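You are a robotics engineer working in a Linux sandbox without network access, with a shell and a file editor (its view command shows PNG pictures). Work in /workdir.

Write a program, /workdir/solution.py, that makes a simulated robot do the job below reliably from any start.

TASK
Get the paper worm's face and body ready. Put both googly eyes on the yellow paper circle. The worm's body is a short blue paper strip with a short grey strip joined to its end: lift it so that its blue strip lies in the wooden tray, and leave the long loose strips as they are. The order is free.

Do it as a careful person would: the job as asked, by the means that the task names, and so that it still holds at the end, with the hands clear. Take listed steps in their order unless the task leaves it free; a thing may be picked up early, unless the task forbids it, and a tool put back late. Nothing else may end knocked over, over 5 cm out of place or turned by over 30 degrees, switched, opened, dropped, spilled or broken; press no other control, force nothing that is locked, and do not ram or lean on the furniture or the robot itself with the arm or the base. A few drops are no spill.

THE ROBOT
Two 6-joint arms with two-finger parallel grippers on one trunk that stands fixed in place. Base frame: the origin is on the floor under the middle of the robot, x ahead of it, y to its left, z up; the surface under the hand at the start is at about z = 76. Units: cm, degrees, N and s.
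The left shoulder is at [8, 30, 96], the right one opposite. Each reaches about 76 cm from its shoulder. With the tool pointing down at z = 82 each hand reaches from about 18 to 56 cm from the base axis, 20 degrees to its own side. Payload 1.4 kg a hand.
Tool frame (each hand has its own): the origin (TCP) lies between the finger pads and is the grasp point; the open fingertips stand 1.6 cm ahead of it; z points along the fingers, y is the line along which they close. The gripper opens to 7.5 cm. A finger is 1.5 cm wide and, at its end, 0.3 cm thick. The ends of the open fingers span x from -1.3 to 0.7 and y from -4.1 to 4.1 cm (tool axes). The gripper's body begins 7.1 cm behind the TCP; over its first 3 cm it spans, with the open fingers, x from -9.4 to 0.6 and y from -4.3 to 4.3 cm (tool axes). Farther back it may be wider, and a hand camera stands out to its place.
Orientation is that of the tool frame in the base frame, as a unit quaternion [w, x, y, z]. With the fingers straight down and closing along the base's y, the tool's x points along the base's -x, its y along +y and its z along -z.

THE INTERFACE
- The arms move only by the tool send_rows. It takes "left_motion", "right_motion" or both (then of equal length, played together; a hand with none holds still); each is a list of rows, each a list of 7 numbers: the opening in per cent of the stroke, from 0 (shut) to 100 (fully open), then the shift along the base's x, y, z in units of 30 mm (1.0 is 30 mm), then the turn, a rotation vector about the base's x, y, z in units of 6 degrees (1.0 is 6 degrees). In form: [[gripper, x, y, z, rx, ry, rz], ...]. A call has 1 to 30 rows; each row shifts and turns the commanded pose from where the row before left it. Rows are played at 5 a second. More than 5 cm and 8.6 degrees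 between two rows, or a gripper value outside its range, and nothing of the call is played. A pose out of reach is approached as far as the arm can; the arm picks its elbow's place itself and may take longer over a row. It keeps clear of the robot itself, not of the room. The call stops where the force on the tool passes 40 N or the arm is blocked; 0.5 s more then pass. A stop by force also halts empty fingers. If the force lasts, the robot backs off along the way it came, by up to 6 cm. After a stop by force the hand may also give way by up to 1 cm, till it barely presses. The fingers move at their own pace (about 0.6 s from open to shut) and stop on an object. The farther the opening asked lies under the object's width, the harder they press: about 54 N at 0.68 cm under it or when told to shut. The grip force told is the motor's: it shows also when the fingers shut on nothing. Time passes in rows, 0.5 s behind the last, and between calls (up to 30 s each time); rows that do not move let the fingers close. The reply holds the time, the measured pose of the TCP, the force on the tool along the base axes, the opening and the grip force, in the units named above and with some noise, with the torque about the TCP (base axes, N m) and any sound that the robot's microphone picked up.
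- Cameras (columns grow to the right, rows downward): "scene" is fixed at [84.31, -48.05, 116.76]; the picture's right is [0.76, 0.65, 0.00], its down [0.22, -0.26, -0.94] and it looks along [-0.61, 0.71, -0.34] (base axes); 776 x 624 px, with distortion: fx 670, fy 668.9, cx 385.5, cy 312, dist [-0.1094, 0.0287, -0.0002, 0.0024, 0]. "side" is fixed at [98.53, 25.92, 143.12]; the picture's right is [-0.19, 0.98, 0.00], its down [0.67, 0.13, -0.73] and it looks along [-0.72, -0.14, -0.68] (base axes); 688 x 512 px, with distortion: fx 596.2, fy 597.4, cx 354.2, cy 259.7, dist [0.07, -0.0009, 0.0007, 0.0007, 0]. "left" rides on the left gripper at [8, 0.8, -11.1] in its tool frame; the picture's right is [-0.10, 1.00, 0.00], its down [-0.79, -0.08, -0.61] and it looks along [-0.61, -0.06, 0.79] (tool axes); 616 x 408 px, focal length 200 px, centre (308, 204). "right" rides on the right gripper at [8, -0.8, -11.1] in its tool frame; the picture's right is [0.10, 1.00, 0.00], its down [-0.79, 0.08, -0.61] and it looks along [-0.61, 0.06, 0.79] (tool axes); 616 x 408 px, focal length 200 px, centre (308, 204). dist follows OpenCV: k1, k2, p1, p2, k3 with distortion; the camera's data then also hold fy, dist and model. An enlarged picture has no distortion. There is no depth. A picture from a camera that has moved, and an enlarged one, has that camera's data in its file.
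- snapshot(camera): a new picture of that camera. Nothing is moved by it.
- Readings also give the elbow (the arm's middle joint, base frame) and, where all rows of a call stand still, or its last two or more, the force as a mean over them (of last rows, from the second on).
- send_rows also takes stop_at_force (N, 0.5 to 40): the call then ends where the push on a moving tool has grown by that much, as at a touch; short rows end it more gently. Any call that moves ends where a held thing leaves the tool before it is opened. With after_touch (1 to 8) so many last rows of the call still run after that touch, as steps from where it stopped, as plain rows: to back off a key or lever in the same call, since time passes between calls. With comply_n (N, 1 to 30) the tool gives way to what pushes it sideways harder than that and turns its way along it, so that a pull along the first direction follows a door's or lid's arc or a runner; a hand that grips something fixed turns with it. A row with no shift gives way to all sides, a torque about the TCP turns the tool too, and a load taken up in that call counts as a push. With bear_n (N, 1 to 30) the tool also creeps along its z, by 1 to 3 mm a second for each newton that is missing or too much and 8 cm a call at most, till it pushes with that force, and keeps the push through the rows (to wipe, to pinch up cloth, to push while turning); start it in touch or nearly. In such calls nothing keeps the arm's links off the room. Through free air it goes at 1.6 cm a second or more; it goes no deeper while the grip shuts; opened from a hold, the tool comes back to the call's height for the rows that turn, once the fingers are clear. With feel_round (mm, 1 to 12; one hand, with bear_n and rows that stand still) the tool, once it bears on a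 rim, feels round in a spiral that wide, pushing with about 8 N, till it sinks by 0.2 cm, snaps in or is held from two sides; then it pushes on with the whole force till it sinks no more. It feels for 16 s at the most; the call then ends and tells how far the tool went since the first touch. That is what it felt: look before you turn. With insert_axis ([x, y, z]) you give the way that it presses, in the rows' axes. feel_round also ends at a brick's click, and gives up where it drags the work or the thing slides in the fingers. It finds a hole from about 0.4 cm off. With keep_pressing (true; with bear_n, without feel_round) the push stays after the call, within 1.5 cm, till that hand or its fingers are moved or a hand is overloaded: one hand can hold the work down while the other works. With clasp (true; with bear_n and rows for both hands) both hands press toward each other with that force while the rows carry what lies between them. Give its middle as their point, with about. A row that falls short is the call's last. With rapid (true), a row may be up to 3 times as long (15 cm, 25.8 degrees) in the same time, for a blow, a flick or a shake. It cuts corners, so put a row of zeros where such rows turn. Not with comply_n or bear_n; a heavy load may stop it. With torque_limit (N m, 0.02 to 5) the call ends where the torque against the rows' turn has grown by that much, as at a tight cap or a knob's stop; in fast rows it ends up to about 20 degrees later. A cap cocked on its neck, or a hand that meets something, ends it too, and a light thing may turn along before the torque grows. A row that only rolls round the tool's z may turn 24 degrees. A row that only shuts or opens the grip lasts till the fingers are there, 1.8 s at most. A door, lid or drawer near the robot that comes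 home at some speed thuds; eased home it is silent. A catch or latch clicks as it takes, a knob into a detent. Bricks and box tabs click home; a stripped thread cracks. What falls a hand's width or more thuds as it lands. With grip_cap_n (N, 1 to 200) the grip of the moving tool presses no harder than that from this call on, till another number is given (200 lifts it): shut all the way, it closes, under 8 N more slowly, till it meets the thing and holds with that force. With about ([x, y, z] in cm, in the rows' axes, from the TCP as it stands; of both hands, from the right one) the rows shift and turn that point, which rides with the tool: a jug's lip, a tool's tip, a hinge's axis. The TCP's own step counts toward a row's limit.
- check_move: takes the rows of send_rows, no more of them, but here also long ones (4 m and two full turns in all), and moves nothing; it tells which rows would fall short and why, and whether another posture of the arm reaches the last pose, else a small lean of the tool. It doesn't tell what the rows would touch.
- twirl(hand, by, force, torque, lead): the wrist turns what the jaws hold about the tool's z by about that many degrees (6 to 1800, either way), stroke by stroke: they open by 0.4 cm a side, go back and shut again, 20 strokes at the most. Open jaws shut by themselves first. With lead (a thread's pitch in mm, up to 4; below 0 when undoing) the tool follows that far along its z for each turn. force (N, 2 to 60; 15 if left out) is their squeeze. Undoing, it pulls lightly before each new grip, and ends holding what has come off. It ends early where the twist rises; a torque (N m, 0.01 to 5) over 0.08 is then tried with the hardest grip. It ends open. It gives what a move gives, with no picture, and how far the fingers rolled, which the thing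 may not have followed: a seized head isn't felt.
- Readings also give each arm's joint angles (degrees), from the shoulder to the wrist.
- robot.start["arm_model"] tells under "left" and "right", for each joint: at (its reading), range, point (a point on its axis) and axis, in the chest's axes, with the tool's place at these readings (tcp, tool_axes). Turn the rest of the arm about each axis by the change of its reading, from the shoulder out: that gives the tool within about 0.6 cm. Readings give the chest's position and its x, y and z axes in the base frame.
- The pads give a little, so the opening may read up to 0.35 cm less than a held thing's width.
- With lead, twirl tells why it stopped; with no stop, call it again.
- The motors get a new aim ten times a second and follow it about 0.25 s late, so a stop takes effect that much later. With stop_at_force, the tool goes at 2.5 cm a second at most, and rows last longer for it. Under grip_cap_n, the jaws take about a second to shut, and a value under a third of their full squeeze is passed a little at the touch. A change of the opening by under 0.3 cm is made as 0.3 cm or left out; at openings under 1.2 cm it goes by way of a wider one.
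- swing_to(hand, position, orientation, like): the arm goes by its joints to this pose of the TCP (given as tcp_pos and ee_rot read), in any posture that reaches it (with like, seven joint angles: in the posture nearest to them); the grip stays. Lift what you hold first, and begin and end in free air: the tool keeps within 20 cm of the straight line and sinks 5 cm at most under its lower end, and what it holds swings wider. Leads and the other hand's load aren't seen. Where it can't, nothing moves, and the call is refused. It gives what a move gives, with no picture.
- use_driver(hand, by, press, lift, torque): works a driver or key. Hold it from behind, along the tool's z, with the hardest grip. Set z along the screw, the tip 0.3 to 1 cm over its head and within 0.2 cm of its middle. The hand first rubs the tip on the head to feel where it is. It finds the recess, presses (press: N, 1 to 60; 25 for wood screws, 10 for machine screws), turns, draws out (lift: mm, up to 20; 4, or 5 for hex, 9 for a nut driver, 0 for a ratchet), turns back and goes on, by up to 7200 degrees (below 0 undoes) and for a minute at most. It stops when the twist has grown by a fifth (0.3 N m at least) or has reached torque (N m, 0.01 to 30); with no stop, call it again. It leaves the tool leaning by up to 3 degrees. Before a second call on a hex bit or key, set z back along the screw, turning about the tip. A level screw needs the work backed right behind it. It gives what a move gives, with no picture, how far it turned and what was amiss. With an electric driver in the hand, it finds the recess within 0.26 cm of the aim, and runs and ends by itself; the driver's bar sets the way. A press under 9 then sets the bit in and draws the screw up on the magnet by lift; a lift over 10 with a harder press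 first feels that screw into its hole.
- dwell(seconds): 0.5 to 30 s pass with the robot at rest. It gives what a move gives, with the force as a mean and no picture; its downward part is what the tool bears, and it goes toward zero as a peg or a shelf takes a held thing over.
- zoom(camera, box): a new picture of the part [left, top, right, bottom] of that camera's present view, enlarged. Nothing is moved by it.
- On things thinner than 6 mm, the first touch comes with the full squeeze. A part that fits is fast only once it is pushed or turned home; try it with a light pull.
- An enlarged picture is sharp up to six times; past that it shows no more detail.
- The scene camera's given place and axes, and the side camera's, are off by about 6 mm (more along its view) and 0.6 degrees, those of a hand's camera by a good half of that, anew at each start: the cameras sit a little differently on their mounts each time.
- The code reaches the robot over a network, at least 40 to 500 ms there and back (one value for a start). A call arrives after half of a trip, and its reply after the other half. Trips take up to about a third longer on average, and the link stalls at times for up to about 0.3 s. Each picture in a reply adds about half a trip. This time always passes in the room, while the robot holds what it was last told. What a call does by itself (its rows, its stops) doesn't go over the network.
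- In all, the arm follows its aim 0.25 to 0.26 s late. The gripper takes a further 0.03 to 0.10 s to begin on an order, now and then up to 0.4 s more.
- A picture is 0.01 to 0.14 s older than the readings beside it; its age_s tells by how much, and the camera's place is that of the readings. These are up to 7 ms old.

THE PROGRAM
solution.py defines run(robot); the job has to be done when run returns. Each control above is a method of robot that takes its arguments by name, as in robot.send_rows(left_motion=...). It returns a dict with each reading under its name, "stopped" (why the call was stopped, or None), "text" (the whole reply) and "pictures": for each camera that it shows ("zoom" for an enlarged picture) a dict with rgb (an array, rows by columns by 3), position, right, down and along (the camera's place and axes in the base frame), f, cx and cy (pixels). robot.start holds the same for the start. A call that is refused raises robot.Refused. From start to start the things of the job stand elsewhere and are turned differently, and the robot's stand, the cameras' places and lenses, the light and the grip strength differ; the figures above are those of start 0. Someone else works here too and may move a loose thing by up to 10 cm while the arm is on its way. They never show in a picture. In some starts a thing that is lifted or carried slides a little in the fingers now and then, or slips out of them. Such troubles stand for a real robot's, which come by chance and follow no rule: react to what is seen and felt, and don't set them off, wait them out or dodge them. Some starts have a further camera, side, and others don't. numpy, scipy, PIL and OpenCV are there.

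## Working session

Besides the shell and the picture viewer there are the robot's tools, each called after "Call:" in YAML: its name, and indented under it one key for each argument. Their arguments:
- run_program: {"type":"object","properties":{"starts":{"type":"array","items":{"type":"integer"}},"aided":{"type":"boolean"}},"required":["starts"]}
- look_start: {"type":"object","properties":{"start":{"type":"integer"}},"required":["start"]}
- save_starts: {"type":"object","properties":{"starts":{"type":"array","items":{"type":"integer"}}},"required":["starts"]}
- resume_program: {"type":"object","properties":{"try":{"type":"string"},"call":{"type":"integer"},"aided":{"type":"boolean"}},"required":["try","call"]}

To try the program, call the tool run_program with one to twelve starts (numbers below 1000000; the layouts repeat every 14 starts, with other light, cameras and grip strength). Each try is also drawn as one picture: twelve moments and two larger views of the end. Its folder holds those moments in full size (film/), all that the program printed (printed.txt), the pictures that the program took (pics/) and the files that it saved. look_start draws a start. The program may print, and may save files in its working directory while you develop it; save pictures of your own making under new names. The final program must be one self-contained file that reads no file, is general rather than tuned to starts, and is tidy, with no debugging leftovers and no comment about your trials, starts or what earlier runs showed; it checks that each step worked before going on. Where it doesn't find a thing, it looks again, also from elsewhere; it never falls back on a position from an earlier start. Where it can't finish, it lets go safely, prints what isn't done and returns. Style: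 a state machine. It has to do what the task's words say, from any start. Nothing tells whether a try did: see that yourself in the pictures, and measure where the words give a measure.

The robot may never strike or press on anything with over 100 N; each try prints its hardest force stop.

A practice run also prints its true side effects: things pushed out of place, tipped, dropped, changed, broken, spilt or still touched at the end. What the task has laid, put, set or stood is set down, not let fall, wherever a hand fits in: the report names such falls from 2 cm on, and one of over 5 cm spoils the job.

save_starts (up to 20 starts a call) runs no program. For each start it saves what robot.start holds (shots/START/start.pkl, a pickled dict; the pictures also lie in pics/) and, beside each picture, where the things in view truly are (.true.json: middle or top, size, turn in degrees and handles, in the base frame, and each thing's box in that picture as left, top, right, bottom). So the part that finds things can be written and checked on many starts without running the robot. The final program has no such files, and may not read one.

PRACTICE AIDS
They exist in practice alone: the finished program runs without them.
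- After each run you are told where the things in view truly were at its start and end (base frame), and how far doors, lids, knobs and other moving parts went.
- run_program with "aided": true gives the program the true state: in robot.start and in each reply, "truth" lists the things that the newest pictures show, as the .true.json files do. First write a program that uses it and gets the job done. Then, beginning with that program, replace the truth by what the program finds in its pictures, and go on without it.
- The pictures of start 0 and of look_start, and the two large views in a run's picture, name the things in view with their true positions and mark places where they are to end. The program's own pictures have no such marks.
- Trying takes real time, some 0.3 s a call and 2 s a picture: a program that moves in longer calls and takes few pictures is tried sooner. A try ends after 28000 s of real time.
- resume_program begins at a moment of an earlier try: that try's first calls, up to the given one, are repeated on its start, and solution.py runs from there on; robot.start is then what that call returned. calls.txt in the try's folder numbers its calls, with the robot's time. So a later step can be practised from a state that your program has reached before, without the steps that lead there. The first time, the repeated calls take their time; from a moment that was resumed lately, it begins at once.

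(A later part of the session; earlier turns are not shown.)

View /workdir/v/a.png

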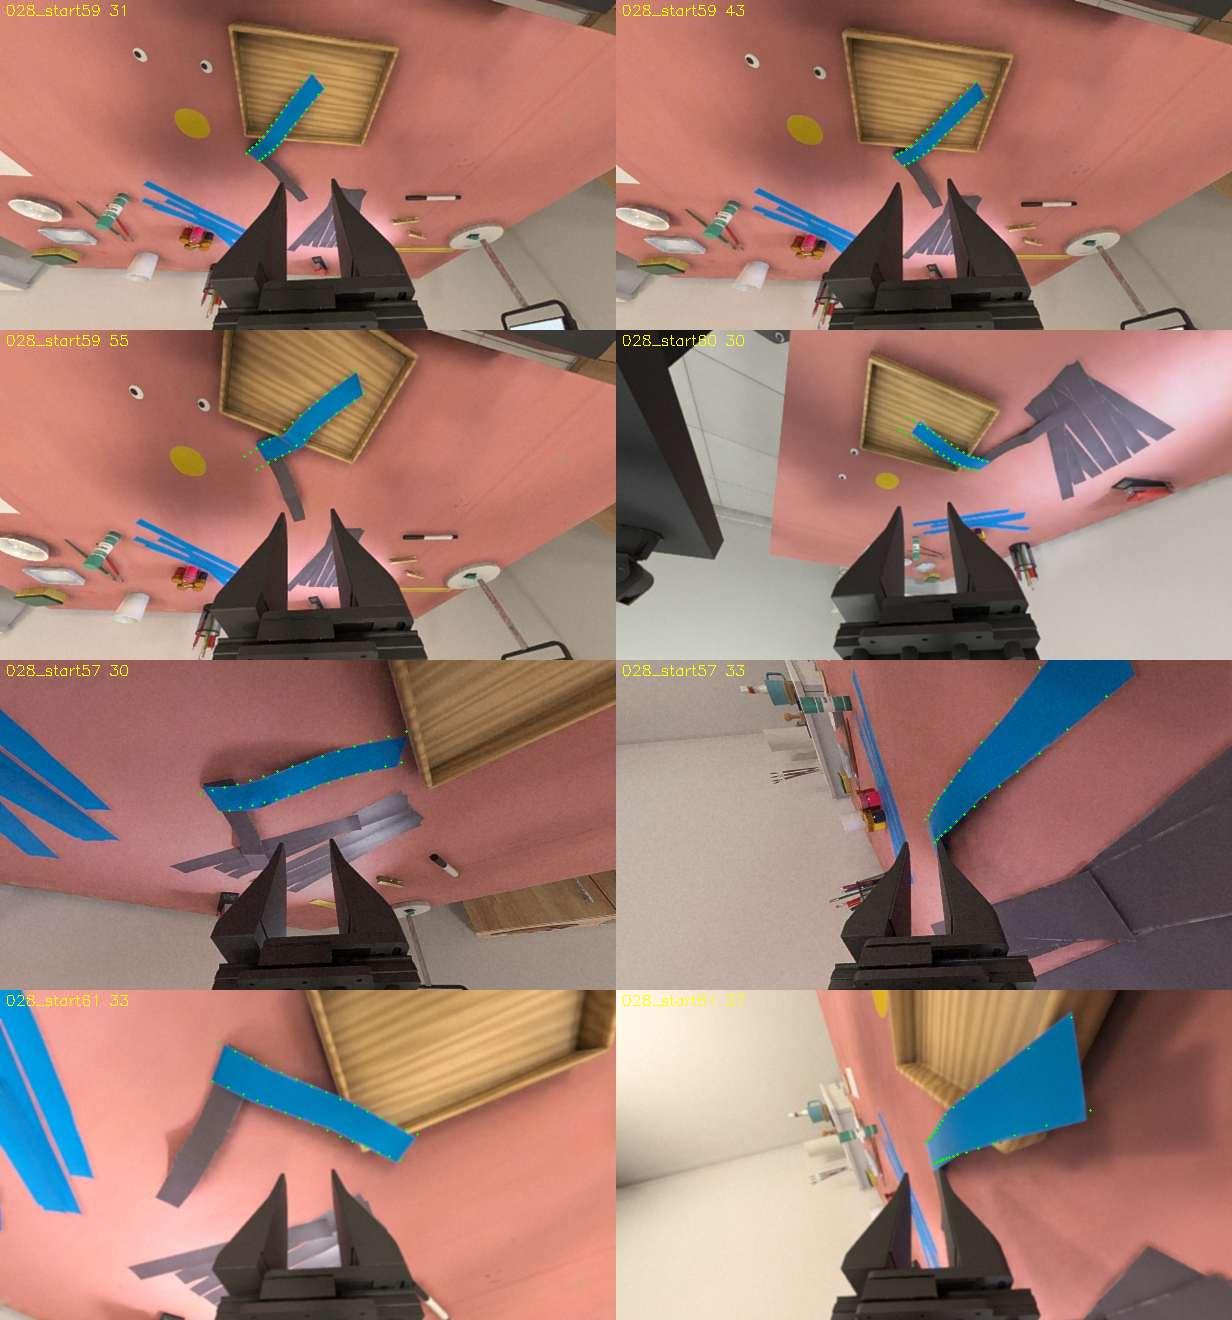

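```bash
cd /workdir && wc -l src/*.py && cat src/a_head.py src/g_job.py
```

```text
   95 src/a_head.py
  390 src/b_vision.py
   66 src/c_estimate.py
  208 src/d_arm.py
  136 src/e_map.py
  243 src/f_plan.py
  393 src/g_job.py
 1531 total
"""Puts the paper worm's body into the tray and both googly eyes on the yellow circle.

Lengths are in cm, and all places are in the robot's base frame.
"""
import collections
import contextlib
import itertools

import cv2
import numpy as np
from scipy.optimize import least_squares
from scipy.spatial.transform import Rotation

TABLE_Z = 76.0
CIRCLE_RADIUS = 2.7
EYE_RADIUS = 0.75
EYE_HEIGHT = 0.4
TRAY_HALF = np.array([10.0, 7.0])
TRAY_WALL = 0.5
TRAY_RIM_Z = TABLE_Z + 2.5
TRAY_FLOOR_Z = TABLE_Z + 0.5
STRIP_HALF = np.array([9.25, 1.38])
PLATFORM_FRONT_X = 16.3
PLATFORM_TOP_Z = 85.7
FINGER_REACH = 1.6
TRAVEL_Z = TABLE_Z + 9.0
EYE_OPENING = 3.4
TIGHT_OPENING = 2.4
STRIP_OPENING = 2.2
PUSH_OPENING = 0.6
GRIP_FORCE = 10.0
TOUCH_FORCE = 2.5
PAPER_WIDTH = 0.07
GREY_ANGLE = 75.0
GREY_END = np.array([11.8, 15.3])
GREY_END_HANGING = np.array([7.9, 8.6])
UP = np.array([0.0, 0.0, 1.0])


# ---------------------------------------------------------------- geometry

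def at_height(xy, z):
    xy = np.asarray(xy, float)[..., :2]
    return np.concatenate([xy, np.broadcast_to(z, xy.shape[:-1])[..., None]], axis=-1)


def direction(degrees):
    return np.array([np.cos(np.radians(degrees)), np.sin(np.radians(degrees))])


def heading_of(vector):
    return float(np.degrees(np.arctan2(vector[1], vector[0])))


def wrap(degrees, period=360.0):
    return (degrees + period / 2) % period - period / 2


def turn_matrix(rotation_vector):
    return cv2.Rodrigues(np.asarray(rotation_vector, float))[0]


def turn_between(start, end):
    return Rotation.from_matrix(end @ start.T).as_rotvec()


def to_local(points, pose):
    """Points on the table as seen from a pose (x, y, heading)."""
    offset = np.asarray(points, float)[..., :2] - pose[:2]
    return np.stack([offset @ direction(pose[2]), offset @ direction(pose[2] + 90)], axis=-1)


def to_table(points, pose):
    points = np.asarray(points, float)
    return (np.asarray(pose[:2]) + points[..., :1] * direction(pose[2])
            + points[..., 1:2] * direction(pose[2] + 90))


def hand_axes(heading=0.0, lean=0.0, roll=0.0):
    """Tool axes: fingers down, rolled about themselves, then leant out toward the heading."""
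    turn = Rotation.from_euler("ZYZ", [heading, -lean, roll], degrees=True)
    return turn.as_matrix() @ np.diag([-1.0, 1.0, -1.0])


def beyond_tray(points, tray):
    """How far points lie outside the tray's outer outline; below 0 inside it."""
    return (np.abs(to_local(points, tray)) - TRAY_HALF).max(axis=-1)


def surface_height(points, tray):
    return np.where(beyond_tray(points, tray) < 0, TRAY_FLOOR_Z, TABLE_Z)


def ring(centre, radius):
    return at_height([centre[:2] + radius * direction(angle) for angle in range(0, 360, 45)], TABLE_Z)


# ---------------------------------------------------------------- the job

class Job:
    """The state machine: each state is a method that returns the next state."""

    MOST_TRIES = {"body": 14, "eyes": 22}
    SEARCH_SPOTS = [(36, 8), (36, 30), (54, 14), (36, -14), (54, 34), (54, -8), (66, 14), (26, 14)]

    def __init__(self, robot):
        self.robot = robot
        self.scene = Scene(robot)
        self.arms = list(self.scene.arms.values())
        self.parked = set()
        self.task = "body"
        self.done = set()
        self.tries = collections.Counter()
        self.pinch = self.eye = None

    @property
    def arm(self):
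        return self.arms[0]

    def run(self):
        state = self.begin
        while state is not None:
            try:
                state = state()
            except (Setback, self.robot.Refused) as setback:
                print(f"Setback in {state.__name__}: {setback}")
                state = {self.recover: self.choose, self.finish: None}.get(state, self.recover)
        for task, words in (("body", "the body's blue strip is not seen to lie in the tray"),
                            ("eyes", "the eyes are not both seen to lie on the circle")):
            if task not in self.done:
                print(f"Not done: {words}.")

    # ---- steps that several states share

    def park(self, arm):
        if arm.side not in self.parked:
            arm.travel(np.array([30.0, arm.base[1], TABLE_Z + 40]), hand_axes(lean=40))
            self.parked.add(arm.side)

    def use(self, arm):
        """Makes this the first of the arms, and takes the other out of its way."""
        self.arms.sort(key=lambda other: other is not arm)
        self.park(self.arms[1])
        self.parked.discard(arm.side)

    def look(self):
        return self.scene.look(self.arm.side)

    def look_at(self, points, pinch_axes=None):
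        """Takes a picture of these points with a hand's camera."""
        arm, position, axes = plan_look(self.arms, points, self.tries[self.task, "missed"], pinch_axes)
        self.use(arm)
        arm.opening = EYE_OPENING
        arm.travel(position, axes)
        return self.look()

    def look_at_tray(self):
        return self.look_at(at_height(tray_corners(self.scene.tray, -1.0), TRAY_RIM_Z))

    def fixed_views(self):
        return (self.scene.look(camera) for camera in self.scene.fixed_cameras)

    def confirm(self, name, view):
        """Whether the tray or circle is seen now, in this view or else by a fixed camera."""
        return any(name in each.confirmed for each in itertools.chain([view], self.fixed_views()))

    def note(self, view):
        """Notes the loose things in a view, and names all that it shows."""
        if self.scene.tray is None:
            return view.confirmed
        seen = self.scene.note_eyes(view)
        found = {"body"} if self.scene.note_body(view) else set()
        return view.confirmed | found | ({"eyes"} if seen and len(self.scene.eyes) == 2 else set())

    def search(self, *names):
        """Looks over the table, from one place after another, till these things have been seen."""
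        self.tries[self.task, "missed"] += 1
        missing = set(names)
        squares = (ring(np.array(spot, float), 11.0) for spot in self.SEARCH_SPOTS)
        for view in itertools.chain(self.fixed_views(), map(self.look_at, squares)):
            missing -= self.note(view)
            if not missing:
                return
        self.tries[self.task] += 4
        raise Setback(f"not found: {', '.join(sorted(missing))}")

    # ---- states

    def begin(self):
        pictures = self.robot.start["pictures"]
        views = [self.scene.take_in(camera, pictures[camera])
                 for camera in self.scene.fixed_cameras + ["right", "left"]]
        for view in views:
            self.note(view)
        self.use(self.arm)
        return self.choose

    def choose(self):
        """Stays with the task in hand till it is seen to be done or its tries are used up."""
        for task in (self.task, "body", "eyes"):
            if task not in self.done and self.tries[task] < self.MOST_TRIES[task]:
                self.task = task
                self.tries[task] += 1
                return self.inspect_body if task == "body" else self.inspect_face
        return self.finish

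    def inspect_body(self):
        scene = self.scene
        if scene.tray is None:
            self.search("tray")
        view = self.look_at_tray()
        if "tray" not in view.confirmed:
            self.search("tray")
            return self.choose
        if scene.body is None:
            self.search("body")
        if not scene.note_body(view):
            if scene.body.on_table:
                return self.pinch_body
            if not scene.note_body(self.look_at(scene.body.surroundings(2.5))):
                self.search("body")
                return self.choose
        overhang = beyond_tray(scene.body.edge, scene.tray) + TRAY_WALL
        well_laid = overhang.max() < 0.2 and scene.body.flat
        if well_laid or (self.tries["slides"] >= 2 and overhang.max() < TRAY_WALL):
            self.done.add("body")
            return self.choose
        return self.slide_body if np.mean(overhang < 0) > 0.3 else self.pinch_body

    def track_body(self):
        """Looks from close by, and gives how far sideways the strip lies from where it was thought.

        Such a view tells little of where the strip lies lengthways, so that is kept.
        """
        body = self.scene.body
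        now = body.followed(self.look())
        if now is None or abs(now.pose[2] - body.pose[2]) > 8:
            raise Setback("the body is not where it was")
        lengthways, sideways = to_local(now.pose, body.pose)
        if abs(lengthways) > 2.5 or abs(sideways) > 2.0:
            raise Setback("the body has moved")
        now.pose[:2] -= lengthways * direction(now.pose[2])
        self.scene.body = now
        return abs(sideways)

    def pinch_body(self):
        """Slides one finger under the blue strip's arch, pinches it and lifts it."""
        scene = self.scene
        self.done.clear()
        pinch = plan_pinch(self.arms, scene.body.pose, scene.tray)
        self.use(pinch.arm)
        view = self.look_at(scene.body.surroundings(1.0), pinch.pose(scene.body.pose, 0.0)[1])
        body = scene.note_body(view) or scene.body.followed(view)
        if body is None:
            self.search("body")
            return self.choose
        scene.body = body
        pinch = self.pinch = plan_pinch(self.arms, body.pose, scene.tray)
        arm = pinch.arm
        self.use(arm)
        arm.opening = STRIP_OPENING
        position, axes = pinch.pose(body.pose, Pinch.START)
        arm.travel(position + 3 * UP, axes)
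        self.track_body()
        for _ in range(3):
            position, axes = pinch.pose(scene.body.pose, Pinch.START)
            if not pinch.fits(position, axes, scene.tray, 0.0):
                raise Setback("there is no room beside the body")
            if abs(arm.touch_down(position, axes)) > 0.9:
                raise Setback("the finger didn't come down on the table")
            arm.learn_height(position[2])
            if self.track_body() < 0.9:
                break
            arm.move(arm.pose()[0] + 1.5 * UP, axes, pace=0.6)
        else:
            raise Setback("the finger doesn't come to stand beside the body")
        arm.drag(*pinch.pose(scene.body.pose, Pinch.END))
        arm.set_opening(0.0, grip_cap_n=GRIP_FORCE)
        arm.move(*pinch.carried(scene.body.pose, scene.tray), pace=1.0)
        self.check_body_held()
        return self.lay_body

    def check_body_held(self):
        if self.arm.width < PAPER_WIDTH:
            raise Setback("the fingers hold no paper")

    def lay_body(self):
        """Carries the body over the tray and sets it down from corner to corner."""
        scene, arm, pinch = self.scene, self.arm, self.pinch
        body, stages = scene.body.pose, [pinch.carried]
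        if pushes_grey_strip(body, pinch.plan_lay(body, scene.tray)):
            arm.move(*pinch.raised(body, scene.tray), pace=1.5)
            stages.insert(0, pinch.hovering)
        for over in stages:
            for _ in range(3):
                self.check_body_held()
                tray = scene.tray
                goal = pinch.plan_lay(body, tray)
                arm.move(*over(goal, tray), pace=1.5)
                self.confirm("tray", self.look())
                if np.abs(tray_corners(scene.tray) - tray_corners(tray)).max() < 0.8:
                    break
        goal[:2] = scene.tray[:2]
        self.check_body_held()
        arm.settle(*pinch.laid(goal, scene.tray), within=0.2, pace=0.6)
        scene.body = Strip.resting(goal, scene.tray)
        self.tries["slides"] = 0
        self.release(STRIP_OPENING)
        return self.choose

    def slide_body(self):
        """Presses on a strip that leans on a wall or the rim, and draws it to the tray's middle."""
        scene = self.scene
        self.done.clear()
        self.tries["slides"] += 1
        body, tray = scene.body, scene.tray
        slant = wrap(body.pose[2] - tray[2], 180)
        goal = np.array([*tray[:2], body.pose[2] - slant + np.copysign(
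            np.clip(abs(slant), 18, 27), slant)])
        try:
            arm, opening, (start, end) = plan_press(self.arms, body, goal, tray)
        except Setback:
            return self.pinch_body
        self.use(arm)
        arm.opening = opening
        arm.travel(start[0] + 3 * UP, start[1])
        if arm.touch_down(*start) > 0.9:
            raise Setback("the fingers didn't come down on the tray's floor")
        arm.drag(*end)
        scene.body = Strip.resting(goal, tray)
        arm.rise(arm.pose()[0][2] + 1.5, pace=0.5)
        return self.choose

    def inspect_face(self):
        scene = self.scene
        missing = [name for name in ("tray", "circle") if name not in scene.estimate]
        if missing or len(scene.eyes) < 2:
            self.search(*missing, "eyes")
        view = self.look_at(np.vstack([ring(scene.circle, CIRCLE_RADIUS + 1)]
                                      + [ring(eye, 1.5) for eye in scene.eyes]))
        seen = scene.note_eyes(view)
        if "circle" not in view.confirmed:
            self.search("circle")
            return self.choose
        offsets = [np.linalg.norm(eye - scene.circle) for eye in scene.eyes]
        overhang = 0.25 if self.tries["nudges"] < 2 else 0.55
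        astray = [i for i, offset in enumerate(offsets)
                  if offset + EYE_RADIUS > CIRCLE_RADIUS + overhang]
        if not astray:
            if len(seen) == 2:
                self.done.add("eyes")
            else:
                self.search("eyes")
            return self.choose
        if not self.confirm("tray", view):
            self.look_at_tray()
        nearest = min(astray, key=offsets.__getitem__)
        self.eye = scene.eyes[nearest]
        return self.nudge_eye if offsets[nearest] < CIRCLE_RADIUS + 0.6 else self.grasp_eye

    def other_eyes(self):
        return [eye for eye in self.scene.eyes if np.linalg.norm(eye - self.eye) > 1.0]

    def aim_at_eye(self):
        """Looks again, and gives how far the eye lies from where it was thought to be."""
        seen = self.scene.note_eyes(self.look())
        eye = min(seen, key=lambda place: np.linalg.norm(place - self.eye), default=None)
        if eye is None or np.linalg.norm(eye - self.eye) > 1.2:
            raise Setback("the eye is not where it was")
        shift, self.eye = at_height(eye - self.eye, 0.0), eye
        return shift

    def stand_by_eye(self, arm, opening, position, axes):
        """Sets the fingertips down in a pose by the eye, steering by sight, and gives its place."""
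        self.done.clear()
        self.use(arm)
        arm.opening = opening
        arm.travel(position + 4 * UP, axes)
        position = position + self.aim_at_eye()
        creep = np.zeros(3)
        for _ in range(3):
            if abs(arm.touch_down(position - creep, axes)) > 0.9:
                raise Setback("the fingers didn't come down beside the eye")
            creep = (creep + arm.pose()[0] - position) * [0.7, 0.7, 0.0]
            arm.learn_height(position[2])
            position = position + self.aim_at_eye()
            across, along, _ = np.abs((arm.pose()[0] - position) @ axes)
            if across < 0.35 and along < (0.3 if opening == TIGHT_OPENING else 0.5):
                return position
            arm.move(arm.pose()[0] + UP, axes, pace=0.6)
        raise Setback("the fingers don't come to stand by the eye")

    def nudge_eye(self):
        """Pushes an eye in from the circle's edge, where closing fingers would crease the paper."""
        scene, others = self.scene, self.other_eyes()
        self.tries.update(nudges=1, eyes=3)
        arm, (position, axes), shift = plan_nudge(
            self.arms, self.eye, others, scene.circle, scene.tray)
        position = self.stand_by_eye(arm, PUSH_OPENING, position, axes)
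        arm.drag(position + shift, axes)
        arm.move(position + 0.7 * shift + 2 * UP, axes, pace=0.6)
        return self.choose

    def grasp_eye(self):
        """Sets the fingertips on the table on both sides of the eye, and lifts it a little."""
        scene = self.scene
        arm, opening, (position, axes) = plan_grasp(
            self.arms, self.eye, self.other_eyes(), scene.circle, scene.tray)
        position = self.stand_by_eye(arm, opening, position, axes)
        arm.set_opening(0.0, grip_cap_n=GRIP_FORCE)
        arm.move(position + 1.4 * UP, axes, pace=0.6)
        self.check_eye_held()
        return self.place_eye

    def check_eye_held(self):
        if not EYE_RADIUS < self.arm.width < 2.5 * EYE_RADIUS:
            raise Setback("the fingers hold no eye")

    def place_eye(self):
        """Carries the eye just above the table and sets it down on the circle."""
        scene, arm, others = self.scene, self.arm, self.other_eyes()
        for _ in range(4):
            circle = scene.circle
            _, spot, (position, axes) = plan_placing(arm, others, circle, scene.tray)
            self.carry(position + 1.4 * UP, axes)
            self.check_eye_held()
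            view = self.look()
            if "circle" in view.confirmed or not view.sample(view.yellow, ring(circle, 2.0)).any():
                if not self.confirm("circle", view):
                    raise Setback("the circle is not where it was")
            shift = scene.circle - circle
            others = [other + shift * (np.linalg.norm(other - circle) < CIRCLE_RADIUS)
                      for other in others]
            if np.linalg.norm(shift) < 0.4:
                break
        arm.touch_down(position + at_height(shift, 0.0), axes)
        arm.move(arm.pose()[0] + 0.15 * UP, axes)
        self.check_eye_held()
        scene.eyes = others + [spot]
        self.release(TIGHT_OPENING)
        return self.choose

    def carry(self, position, axes):
        """Goes straight to a pose, or over the rim if the tray is in the way."""
        arm, tray = self.arm, self.scene.tray
        start, start_axes = arm.pose()
        turn = turn_between(start_axes, axes)
        if min(clearance(start + share * (position - start), turn_matrix(share * turn) @ start_axes,
                         2.0, tray) for share in np.linspace(0.1, 0.9, 9)) < 0.5:
            height = TRAY_RIM_Z + FINGER_REACH + 1.0
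            arm.rise(height, pace=1.0)
            arm.move(at_height(position, height), axes, pace=1.5)
        arm.move(position, axes, pace=1.5)

    def release(self, opening):
        """Opens the fingers and draws them back along themselves."""
        arm = self.arm
        arm.set_opening(opening)
        position, axes = arm.pose()
        arm.move(position - 2.5 * axes[:, 2], axes, pace=0.6)

    def recover(self):
        """Sets down whatever is held, and takes the hand up to look again."""
        arm, tray = self.arm, self.scene.tray
        if arm.opening == 0.0:
            position, axes = arm.pose()
            if arm.width >= PAPER_WIDTH:
                tip = position + FINGER_REACH * axes[:, 2]
                room = tip[2] - surface_height(tip, tray) - (1.4 if self.task == "body" else 0.15)
                drop = 0.0
                while drop < room and clearance(position - drop * UP, axes, TIGHT_OPENING, tray) > 0.3:
                    drop += 0.1
                arm.settle(position - drop * UP, axes, within=0.2, pace=0.6)
            self.release(TIGHT_OPENING)
        arm.rise(TRAVEL_Z, pace=1.5)
        if self.task == "body":
            for view in self.fixed_views():
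                self.note(view)
        return self.choose

    def finish(self):
        for arm in self.arms:
            arm.opening = max(arm.opening, EYE_OPENING)
            self.park(arm)


def run(robot):
    Job(robot).run()
```

```bash
cd /workdir && cat src/f_plan.py src/e_map.py
```

```text
# ---------------------------------------------------------------- planning

def box_sides(x_range, half_width, z_range):
    return list(itertools.product(np.arange(*x_range), (-half_width, half_width), np.arange(*z_range)))


GRIPPER_WRIST_AND_CAMERA = np.array(box_sides((-9.4, 1.0), 4.5, (-10.1, -7.0))
                                    + box_sides((-8.4, 0.0), 4.0, (-20.0, -10.0))
                                    + box_sides((1.0, 10.5), 2.4, (-13.5, -9.0)))


def hand_outline(position, axes, opening):
    """Points on the outside of the hand."""
    fingers = [[x, side * (opening / 2 + 0.3 + 0.37 * back), FINGER_REACH - back]
               for back in np.arange(0.0, 7.4, 0.4) for side in (-1, 1)
               for x in np.linspace(0.7, -1.0 - 1.1 * back, 7)]
    return position + np.vstack([fingers, GRIPPER_WRIST_AND_CAMERA]) @ axes.T


def clearance(position, axes, opening, tray=None, discs=()):
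    """The least gap between the hand and the robot's platform, the tray's walls and flat discs."""
    points = hand_outline(position, axes, opening)
    gaps = [np.maximum(points[:, 0] - PLATFORM_FRONT_X, points[:, 2] - PLATFORM_TOP_Z) - 1.5]
    if tray is not None:
        beside_wall = np.abs(beyond_tray(points, tray) + TRAY_WALL / 2) - TRAY_WALL / 2
        gaps.append(np.maximum(beside_wall, points[:, 2] - TRAY_RIM_Z))
    for centre, radius in discs:
        beside_disc = np.linalg.norm(points[:, :2] - centre, axis=1) - radius
        gaps.append(np.maximum(beside_disc, 2 * (points[:, 2] - TABLE_Z - EYE_HEIGHT)))
    return float(np.min(gaps))


def cheapest(options, is_feasible, complaint):
    """The first feasible one of (cost, ...) options, without its cost."""
    for _, *option in sorted(options, key=lambda entry: entry[0]):
        with contextlib.suppress(Setback):
            if is_feasible(*option):
                return option
    raise Setback(complaint)


def viewpoints(arm, points, orientations):
    """Hand poses to look from; they cost less the more of the points show past the fingers."""
    for handicap, axes in orientations:
        camera_turn = axes @ arm.camera_axes
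        for distance in np.arange(16.0, 42.0, 3.0):
            camera = points.mean(axis=0) - distance * camera_turn @ [0.0, -0.44, 0.9]
            position = camera - axes @ arm.camera_position
            local = (points - camera) @ camera_turn
            column, row = local[:, :2].T / np.maximum(local[:, 2], 0.1)
            seen = (abs(column) < 1.4) & (row > -0.95) \
                & (row < -0.18 + 0.9 * np.maximum(abs(column) - 0.3, 0))
            if position[2] >= TRAVEL_Z - 1:
                yield 12 * (1 - seen.mean()) + handicap + distance / 15, arm, position, axes


def plan_look(arms, points, change, pinch_axes=None):
    """The arm and pose that best look down on the points; `change` swings the view round."""
    options = []
    for rank, arm in enumerate(arms):
        radial = heading_of(points.mean(axis=0)[:2] - arm.base) + (0, 25, -25)[change % 3]
        orientations = [(0.8 * rank + (lean + 10) / 25 + abs(turn) / 200, hand_axes(radial + turn, lean))
                        for lean in (-10, 0, 12, 24, 34) for turn in (0, -35, 35, -70, 70)]
        if pinch_axes is not None and rank == 0:
            orientations.append((0.0, pinch_axes))
        options += viewpoints(arm, points, orientations)
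    return cheapest(options, lambda arm, *pose: clearance(*pose, EYE_OPENING) > 1 and arm.reaches(*pose),
                    "no place to look from is within reach")


class Pinch:
    """A way to take the blue strip by its faces, one finger slid under its arched edge."""

    ALONG = 3.3
    START, END, HELD = 2.8, 0.1, 1.1

    def __init__(self, arm, side, skew, lean):
        self.arm, self.side, self.skew, self.lean = arm, side, skew, lean

    def pose(self, body, outside, height=TABLE_Z, lean=None, pitch=0.0):
        """The open lower fingertip at this height, so far outside the strip's middle line.

        A pitch raises the joint, which a skew hand would otherwise bend down.
        """
        pitched = turn_matrix(at_height(np.radians(pitch) * direction(body[2] - 90), 0.0))
        axes = pitched @ hand_axes(body[2] - self.side * (90 - self.skew), lean or self.lean,
                                   self.side * 90)
        along = self.ALONG - (outside - self.HELD) * np.tan(np.radians(self.skew))
        tip = at_height(to_table([along, self.side * outside], body), height)
        return tip - axes @ [0.0, self.side * (STRIP_OPENING / 2 + 0.3), FINGER_REACH], axes

    def fits(self, position, axes, tray, gap=0.3):
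        return clearance(position, axes, STRIP_OPENING, tray) > gap and self.arm.reaches(position, axes)

    def carried(self, body, tray):
        """Just above the rim, with the hand as flat as it can be, so that the strip hangs least."""
        options = [(-lean, *self.pose(body, self.HELD, TRAY_RIM_Z + 2.2, lean, 3.0))
                   for lean in (60, 54, 48, 42)]
        return cheapest(options, lambda *pose: self.fits(*pose, tray), "the body can't be carried")

    def raised(self, body, tray):
        """So high that the grey strip hangs clear; turned about its end if the wrist needs that."""
        options = []
        for turn, lean, height in itertools.product(range(-60, 61, 12), (60, 54, 48), (15, 9, 2.2)):
            heading = body[2] + turn
            place = to_table(-GREY_END_HANGING, [*to_table(GREY_END_HANGING, body), heading])
            options.append((abs(turn) / 14 - lean / 8 - height,
                            *self.pose([*place, heading], self.HELD, TRAY_RIM_Z + height, lean, 3.0)))
        return cheapest(options, lambda *pose: self.fits(*pose, tray), "the body can't be raised")

    def hovering(self, goal, tray):
        """Raised, with the grey strip's end hanging over the place where it is to lie."""
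        return self.raised([*to_table(GREY_END - GREY_END_HANGING, goal), goal[2]], tray)

    def laid(self, goal, tray):
        options = [(height - lean / 30, *self.pose(goal, self.HELD, TRAY_FLOOR_Z + height, lean, 12.0))
                   for height in np.arange(0.5, 2.5, 0.2) for lean in (55, 50, 45, 40)]
        return cheapest(options, lambda *pose: self.fits(*pose, tray), "the body can't be laid")

    def plan_lay(self, body, tray):
        """The diagonal of the tray to lay the strip on, such that the grey strip trails behind."""
        tail = to_table(GREY_END, body)
        options = []
        for slant in (-27, 27, 153, 207):
            goal = np.array([*tray[:2], tray[2] + slant])
            trailing = heading_of(tail - to_table([STRIP_HALF[0] - 1.5, 0.0], goal))
            options.append((abs(wrap(goal[2] + GREY_ANGLE - trailing)), goal))
        return cheapest(options, lambda goal: self.carried(goal, tray) and self.laid(goal, tray),
                        "the tray can't be reached with the body")[0]


def pushes_grey_strip(body, goal):
    """Whether a low carry would shove the grey strip's end into the loose strips."""
    shift = to_table(GREY_END, goal) - to_table(GREY_END, body)
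    return shift @ direction(body[2] + GREY_ANGLE) > 4.0


def plan_pinch(arms, body, tray):
    def is_feasible(pinch):
        slide = [pinch.pose(body, outside) for outside in (Pinch.START, Pinch.END - 0.6)]
        return all(pinch.fits(*pose, tray, 0.4) for pose in slide) \
            and pinch.carried(body, tray) and pinch.plan_lay(body, tray).size

    options = [(3 * rank + 3 * (side < 0) + abs(skew - 22) / 15 + (65 - lean) / 8,
                Pinch(arm, side, skew, lean))
               for (rank, arm), side, skew, lean in itertools.product(
                   enumerate(arms), (1, -1), (0, 12, 24, 32, 40, 48, 56), (65, 57, 50))]
    return cheapest(options, is_feasible, "the body can't be reached")[0]


def upright_pose(spot, height, heading, lean):
    """Both fingertips on a surface, one on each side of a spot."""
    axes = hand_axes(heading, lean)
    return at_height(spot, height) - axes @ [0.015 * lean - 0.1, 0.0, FINGER_REACH], axes


def twist_cost(arm, spot, heading):
    return abs(wrap(heading - heading_of(spot[:2] - arm.base))) / 45


def reaches_from_above(arm, position, axes):
    """Whether the arm gets down to a pose without being at full stretch."""
    beyond = position[:2] + 1.5 * direction(heading_of(position[:2] - arm.base))
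    return arm.reaches(position, axes) and arm.reaches(at_height(beyond, TRAVEL_Z), axes)


def plan_press(arms, strip, goal, tray):
    """An arm, an opening, and poses that press on the strip where it lies and where it is to go."""
    grips = [(turn, opening) for turn in (90, -90) for opening in (4.5, 3.0)]
    grips += [(turn, 1.3) for turn in range(-180, 180, 30)]
    options = []
    for along, (turn, opening), lean in itertools.product(np.arange(-7.5, 6, 1.5), grips, (0, 15)):
        spots = np.array([to_table([along, 0.0], pose) for pose in (strip.pose, goal)])
        heights = surface_height(spots, tray)
        if abs(along) + opening / 2 > STRIP_HALF[0] - 0.8 or heights.min() < surface_height(goal, tray):
            continue
        poses = [upright_pose(spot, heights[0], pose[2] + turn, lean)
                 for spot, pose in zip(spots, (strip.pose, goal))]
        gap = min(clearance(*pose, opening, tray) for pose in poses)
        if gap > 0.25 and heights[0] == heights[1]:
            cost = abs(along + 1.5) / 4 - opening / 2 + lean / 15 - 3 * min(gap, 1.0)
            options += [(cost + 3 * rank + twist_cost(arm, spots[0], strip.pose[2] + turn) / 3,
                         arm, opening, poses) for rank, arm in enumerate(arms)]
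    return cheapest(options, lambda arm, _, poses: all(reaches_from_above(arm, *p) for p in poses),
                    "there is no room to press on the body")


def plan_upright(arm, spot, openings, tray, discs, headings=range(-180, 180, 10)):
    """The cost, opening and pose with which the fingers best fit round a spot."""
    options = []
    for heading, lean, opening in itertools.product(headings, (0, 8, 16, 26), openings):
        pose = upright_pose(spot, surface_height(spot, tray), heading, lean)
        gap = clearance(*pose, opening, tray, discs)
        cost = twist_cost(arm, spot, heading) + lean / 5 + 2 * (openings[0] - opening) \
            + 8 * max(0.9 - gap, 0.0)
        if gap > 0.0:
            options.append((cost, cost, opening, pose))
    return cheapest(options, lambda cost, opening, pose: reaches_from_above(arm, *pose),
                    "there is no room for the fingers")


def plan_placing(arm, others, circle, tray):
    """The first eye goes to the circle's near side, the second opposite the first."""
    spot = circle - 1.3 * direction(heading_of(circle - arm.base))
    for other in others:
        offset = np.linalg.norm(circle - other)
        if offset < CIRCLE_RADIUS:
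            spread = np.interp(offset, [0.0, 0.9, 1.5], [2.0, 1.5, 0.9])
            spot = circle + spread * direction(heading_of(circle - other))
    discs = [(other, EYE_RADIUS) for other in others]
    cost, _, pose = plan_upright(arm, spot, [TIGHT_OPENING], tray, discs)
    return cost, spot, pose


def plan_grasp(arms, eye, others, circle, tray):
    """The arm, opening and pose with which an eye is best taken, the fingers off the circle."""
    discs = [(circle, CIRCLE_RADIUS)] + [(other, EYE_RADIUS) for other in others]
    options = []
    for rank, arm in enumerate(arms):
        with contextlib.suppress(Setback):
            cost, opening, pose = plan_upright(arm, eye, [EYE_OPENING, TIGHT_OPENING], tray, discs)
            cost += 2 * rank + plan_placing(arm, others, circle, tray)[0] / 2
            options.append((cost, arm, opening, pose))
            if cost < 2:
                break
    return cheapest(options, lambda *_: True, "an eye can't be reached")


def plan_nudge(arms, eye, others, circle, tray):
    """An arm, a pose just outside the eye, and the shift that pushes the eye in to the edge."""
    outward = heading_of(eye - circle)
    spot = eye + (EYE_RADIUS + 1.3) * direction(outward)
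    shift = circle + (CIRCLE_RADIUS + 0.25) * direction(outward) - spot
    discs = [(other, EYE_RADIUS) for other in others]
    options = []
    for rank, arm in enumerate(arms):
        with contextlib.suppress(Setback):
            cost, _, pose = plan_upright(arm, spot, [PUSH_OPENING], tray, discs,
                                         [outward - 90, outward, outward + 90])
            options.append((cost + 2 * rank, arm, pose, at_height(shift, 0.0)))
    return cheapest(options, lambda *_: True, "an eye can't be reached")


# ---------------------------------------------------------------- the table as seen

class Scene:
    """Keeps the places of the things, and calibrates cameras and arms on the tray and circle."""

    def __init__(self, robot):
        self.robot = robot
        self.estimate = Estimate()
        self.arms = {side: Arm(robot, side, self.estimate) for side in ("left", "right")}
        self.fixed_cameras = [name for name in ("side", "scene") if name in robot.start["pictures"]]
        for camera in self.fixed_cameras:
            self.estimate.set(camera, 0.0, [0.6] * 3 + [0.6, 0.6, 1.0])
        for camera in self.arms:
            self.estimate.set(camera, 0.0, [0.35] * 3 + [0.25, 0.25, 0.4])
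        self.eyes = []
        self.body = None

    @property
    def tray(self):
        return self.estimate["tray"] if "tray" in self.estimate else None

    @property
    def circle(self):
        return self.estimate["circle"] if "circle" in self.estimate else None

    def look(self, camera):
        reply = self.robot.snapshot(camera=camera)
        return self.take_in(camera, reply["pictures"][camera])

    def take_in(self, camera, picture):
        """Makes a view of a picture, learns from it, and gives it its corrected place."""
        view = View(picture)
        arm = self.arms.get(camera)
        parts = [camera] + (arm.parts if arm else [])
        tool, tool_axes = arm.forward(arm.joints)[:2] if arm else (np.zeros(3), np.eye(3))
        mount, mount_axes = (view.position - tool) @ tool_axes, tool_axes.T @ view.axes

        def mounted(values):
            return (mount + mount_axes @ values[camera][3:],
                    mount_axes @ turn_matrix(np.radians(values[camera][:3])))

        def place(values):
            position, axes = mounted(values)
            if arm is None:
                return position, axes
            hand, hand_turn = arm.pose(values)
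            return hand + hand_turn @ position, hand_turn @ axes

        if arm:
            arm.loosen()
            self.learn_from_fingertips(camera, view, mounted)
        for learn in (self.learn_from_tray, self.learn_from_circle):
            view.position, view.axes = place(self.estimate)
            learn(view, parts, place)
        view.position, view.axes = place(self.estimate)
        return view

    def learn_from_fingertips(self, camera, view, mounted):
        arm = self.arms[camera]
        if arm.width < 2.0:
            return
        points = fingertip_points(arm.width)

        def expected(values):
            view.position, view.axes = mounted(values)
            return view.project(points)

        tips = find_fingertips(view, expected(self.estimate), 12)
        if tips is not None:
            self.estimate.update([camera], lambda values: (expected(values) - tips).ravel() / 1.2, 4)

    def learn_from_tray(self, view, parts, place):
        tray = find_tray(view)
        if tray is None:
            return
        rays = view.rays(tray.pixels)
        sigma = max(0.1 / np.linalg.norm(at_height(tray.pose, TABLE_Z) - view.position), 1.2 / view.f)

        def misfit(values):
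            position, axes = place(values)
            return tray_misfit(values["tray"], position, rays @ axes.T) / (2 * sigma)

        if self.learn_place("tray", tray, np.array([5.0, 5.0, 20.0]), parts, misfit):
            view.confirmed.add("tray")

    def learn_from_circle(self, view, parts, place):
        circle = find_circle(view)
        if circle is None:
            return
        rays = view.rays(circle.pixels)
        offset = at_height(circle.pose, TABLE_Z) - view.position
        sigma = max(0.05, (offset @ offset) / abs(offset[2]) / view.f)

        def misfit(values):
            position, axes = place(values)
            points = meet_level(position, rays @ axes.T, TABLE_Z + 0.03)
            return (np.linalg.norm(points - values["circle"], axis=1) - CIRCLE_RADIUS) / (2 * sigma)

        if self.learn_place("circle", circle, np.array([5.0, 5.0]), parts, misfit):
            view.confirmed.add("circle")

    def learn_place(self, name, sighting, sigma, parts, misfit):
        """A thing that is clearly not where it was has been moved, and is placed anew."""
        if name in self.estimate:
            self.estimate.blur(name, sigma / 200)
            if self.estimate.update(parts + [name], misfit, gate=5.5):
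                return True
        if not sighting.whole:
            return False
        self.estimate.set(name, sighting.pose, sigma)
        return self.estimate.update(parts + [name], misfit)

    def note_eyes(self, view):
        """Keeps the eyes seen now, and those known before unless their place shows empty.

        What shows far from all that is known counts only while an eye is missing.
        """
        known = self.eyes + ([] if self.circle is None else [self.circle])

        def strangeness(eye):
            return min((np.linalg.norm(eye - place) for place in known), default=0.0)

        seen = sorted(find_eyes(view, self.tray), key=strangeness)[:2]
        kept = [eye for eye in self.eyes
                if all(np.linalg.norm(eye - other) > 1.3 for other in seen)
                and view.sample(view.bare, np.vstack([ring(eye, 0.3), ring(eye, 0.7)])).mean() < 0.9]
        seen = [eye for rank, eye in enumerate(seen) if strangeness(eye) < 12 or rank + len(kept) < 2]
        self.eyes = (seen + kept)[:2]
        return seen

    def note_body(self, view):
        body = find_body(view, self.tray, self.body)
        self.body = body or self.body
        return body
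```

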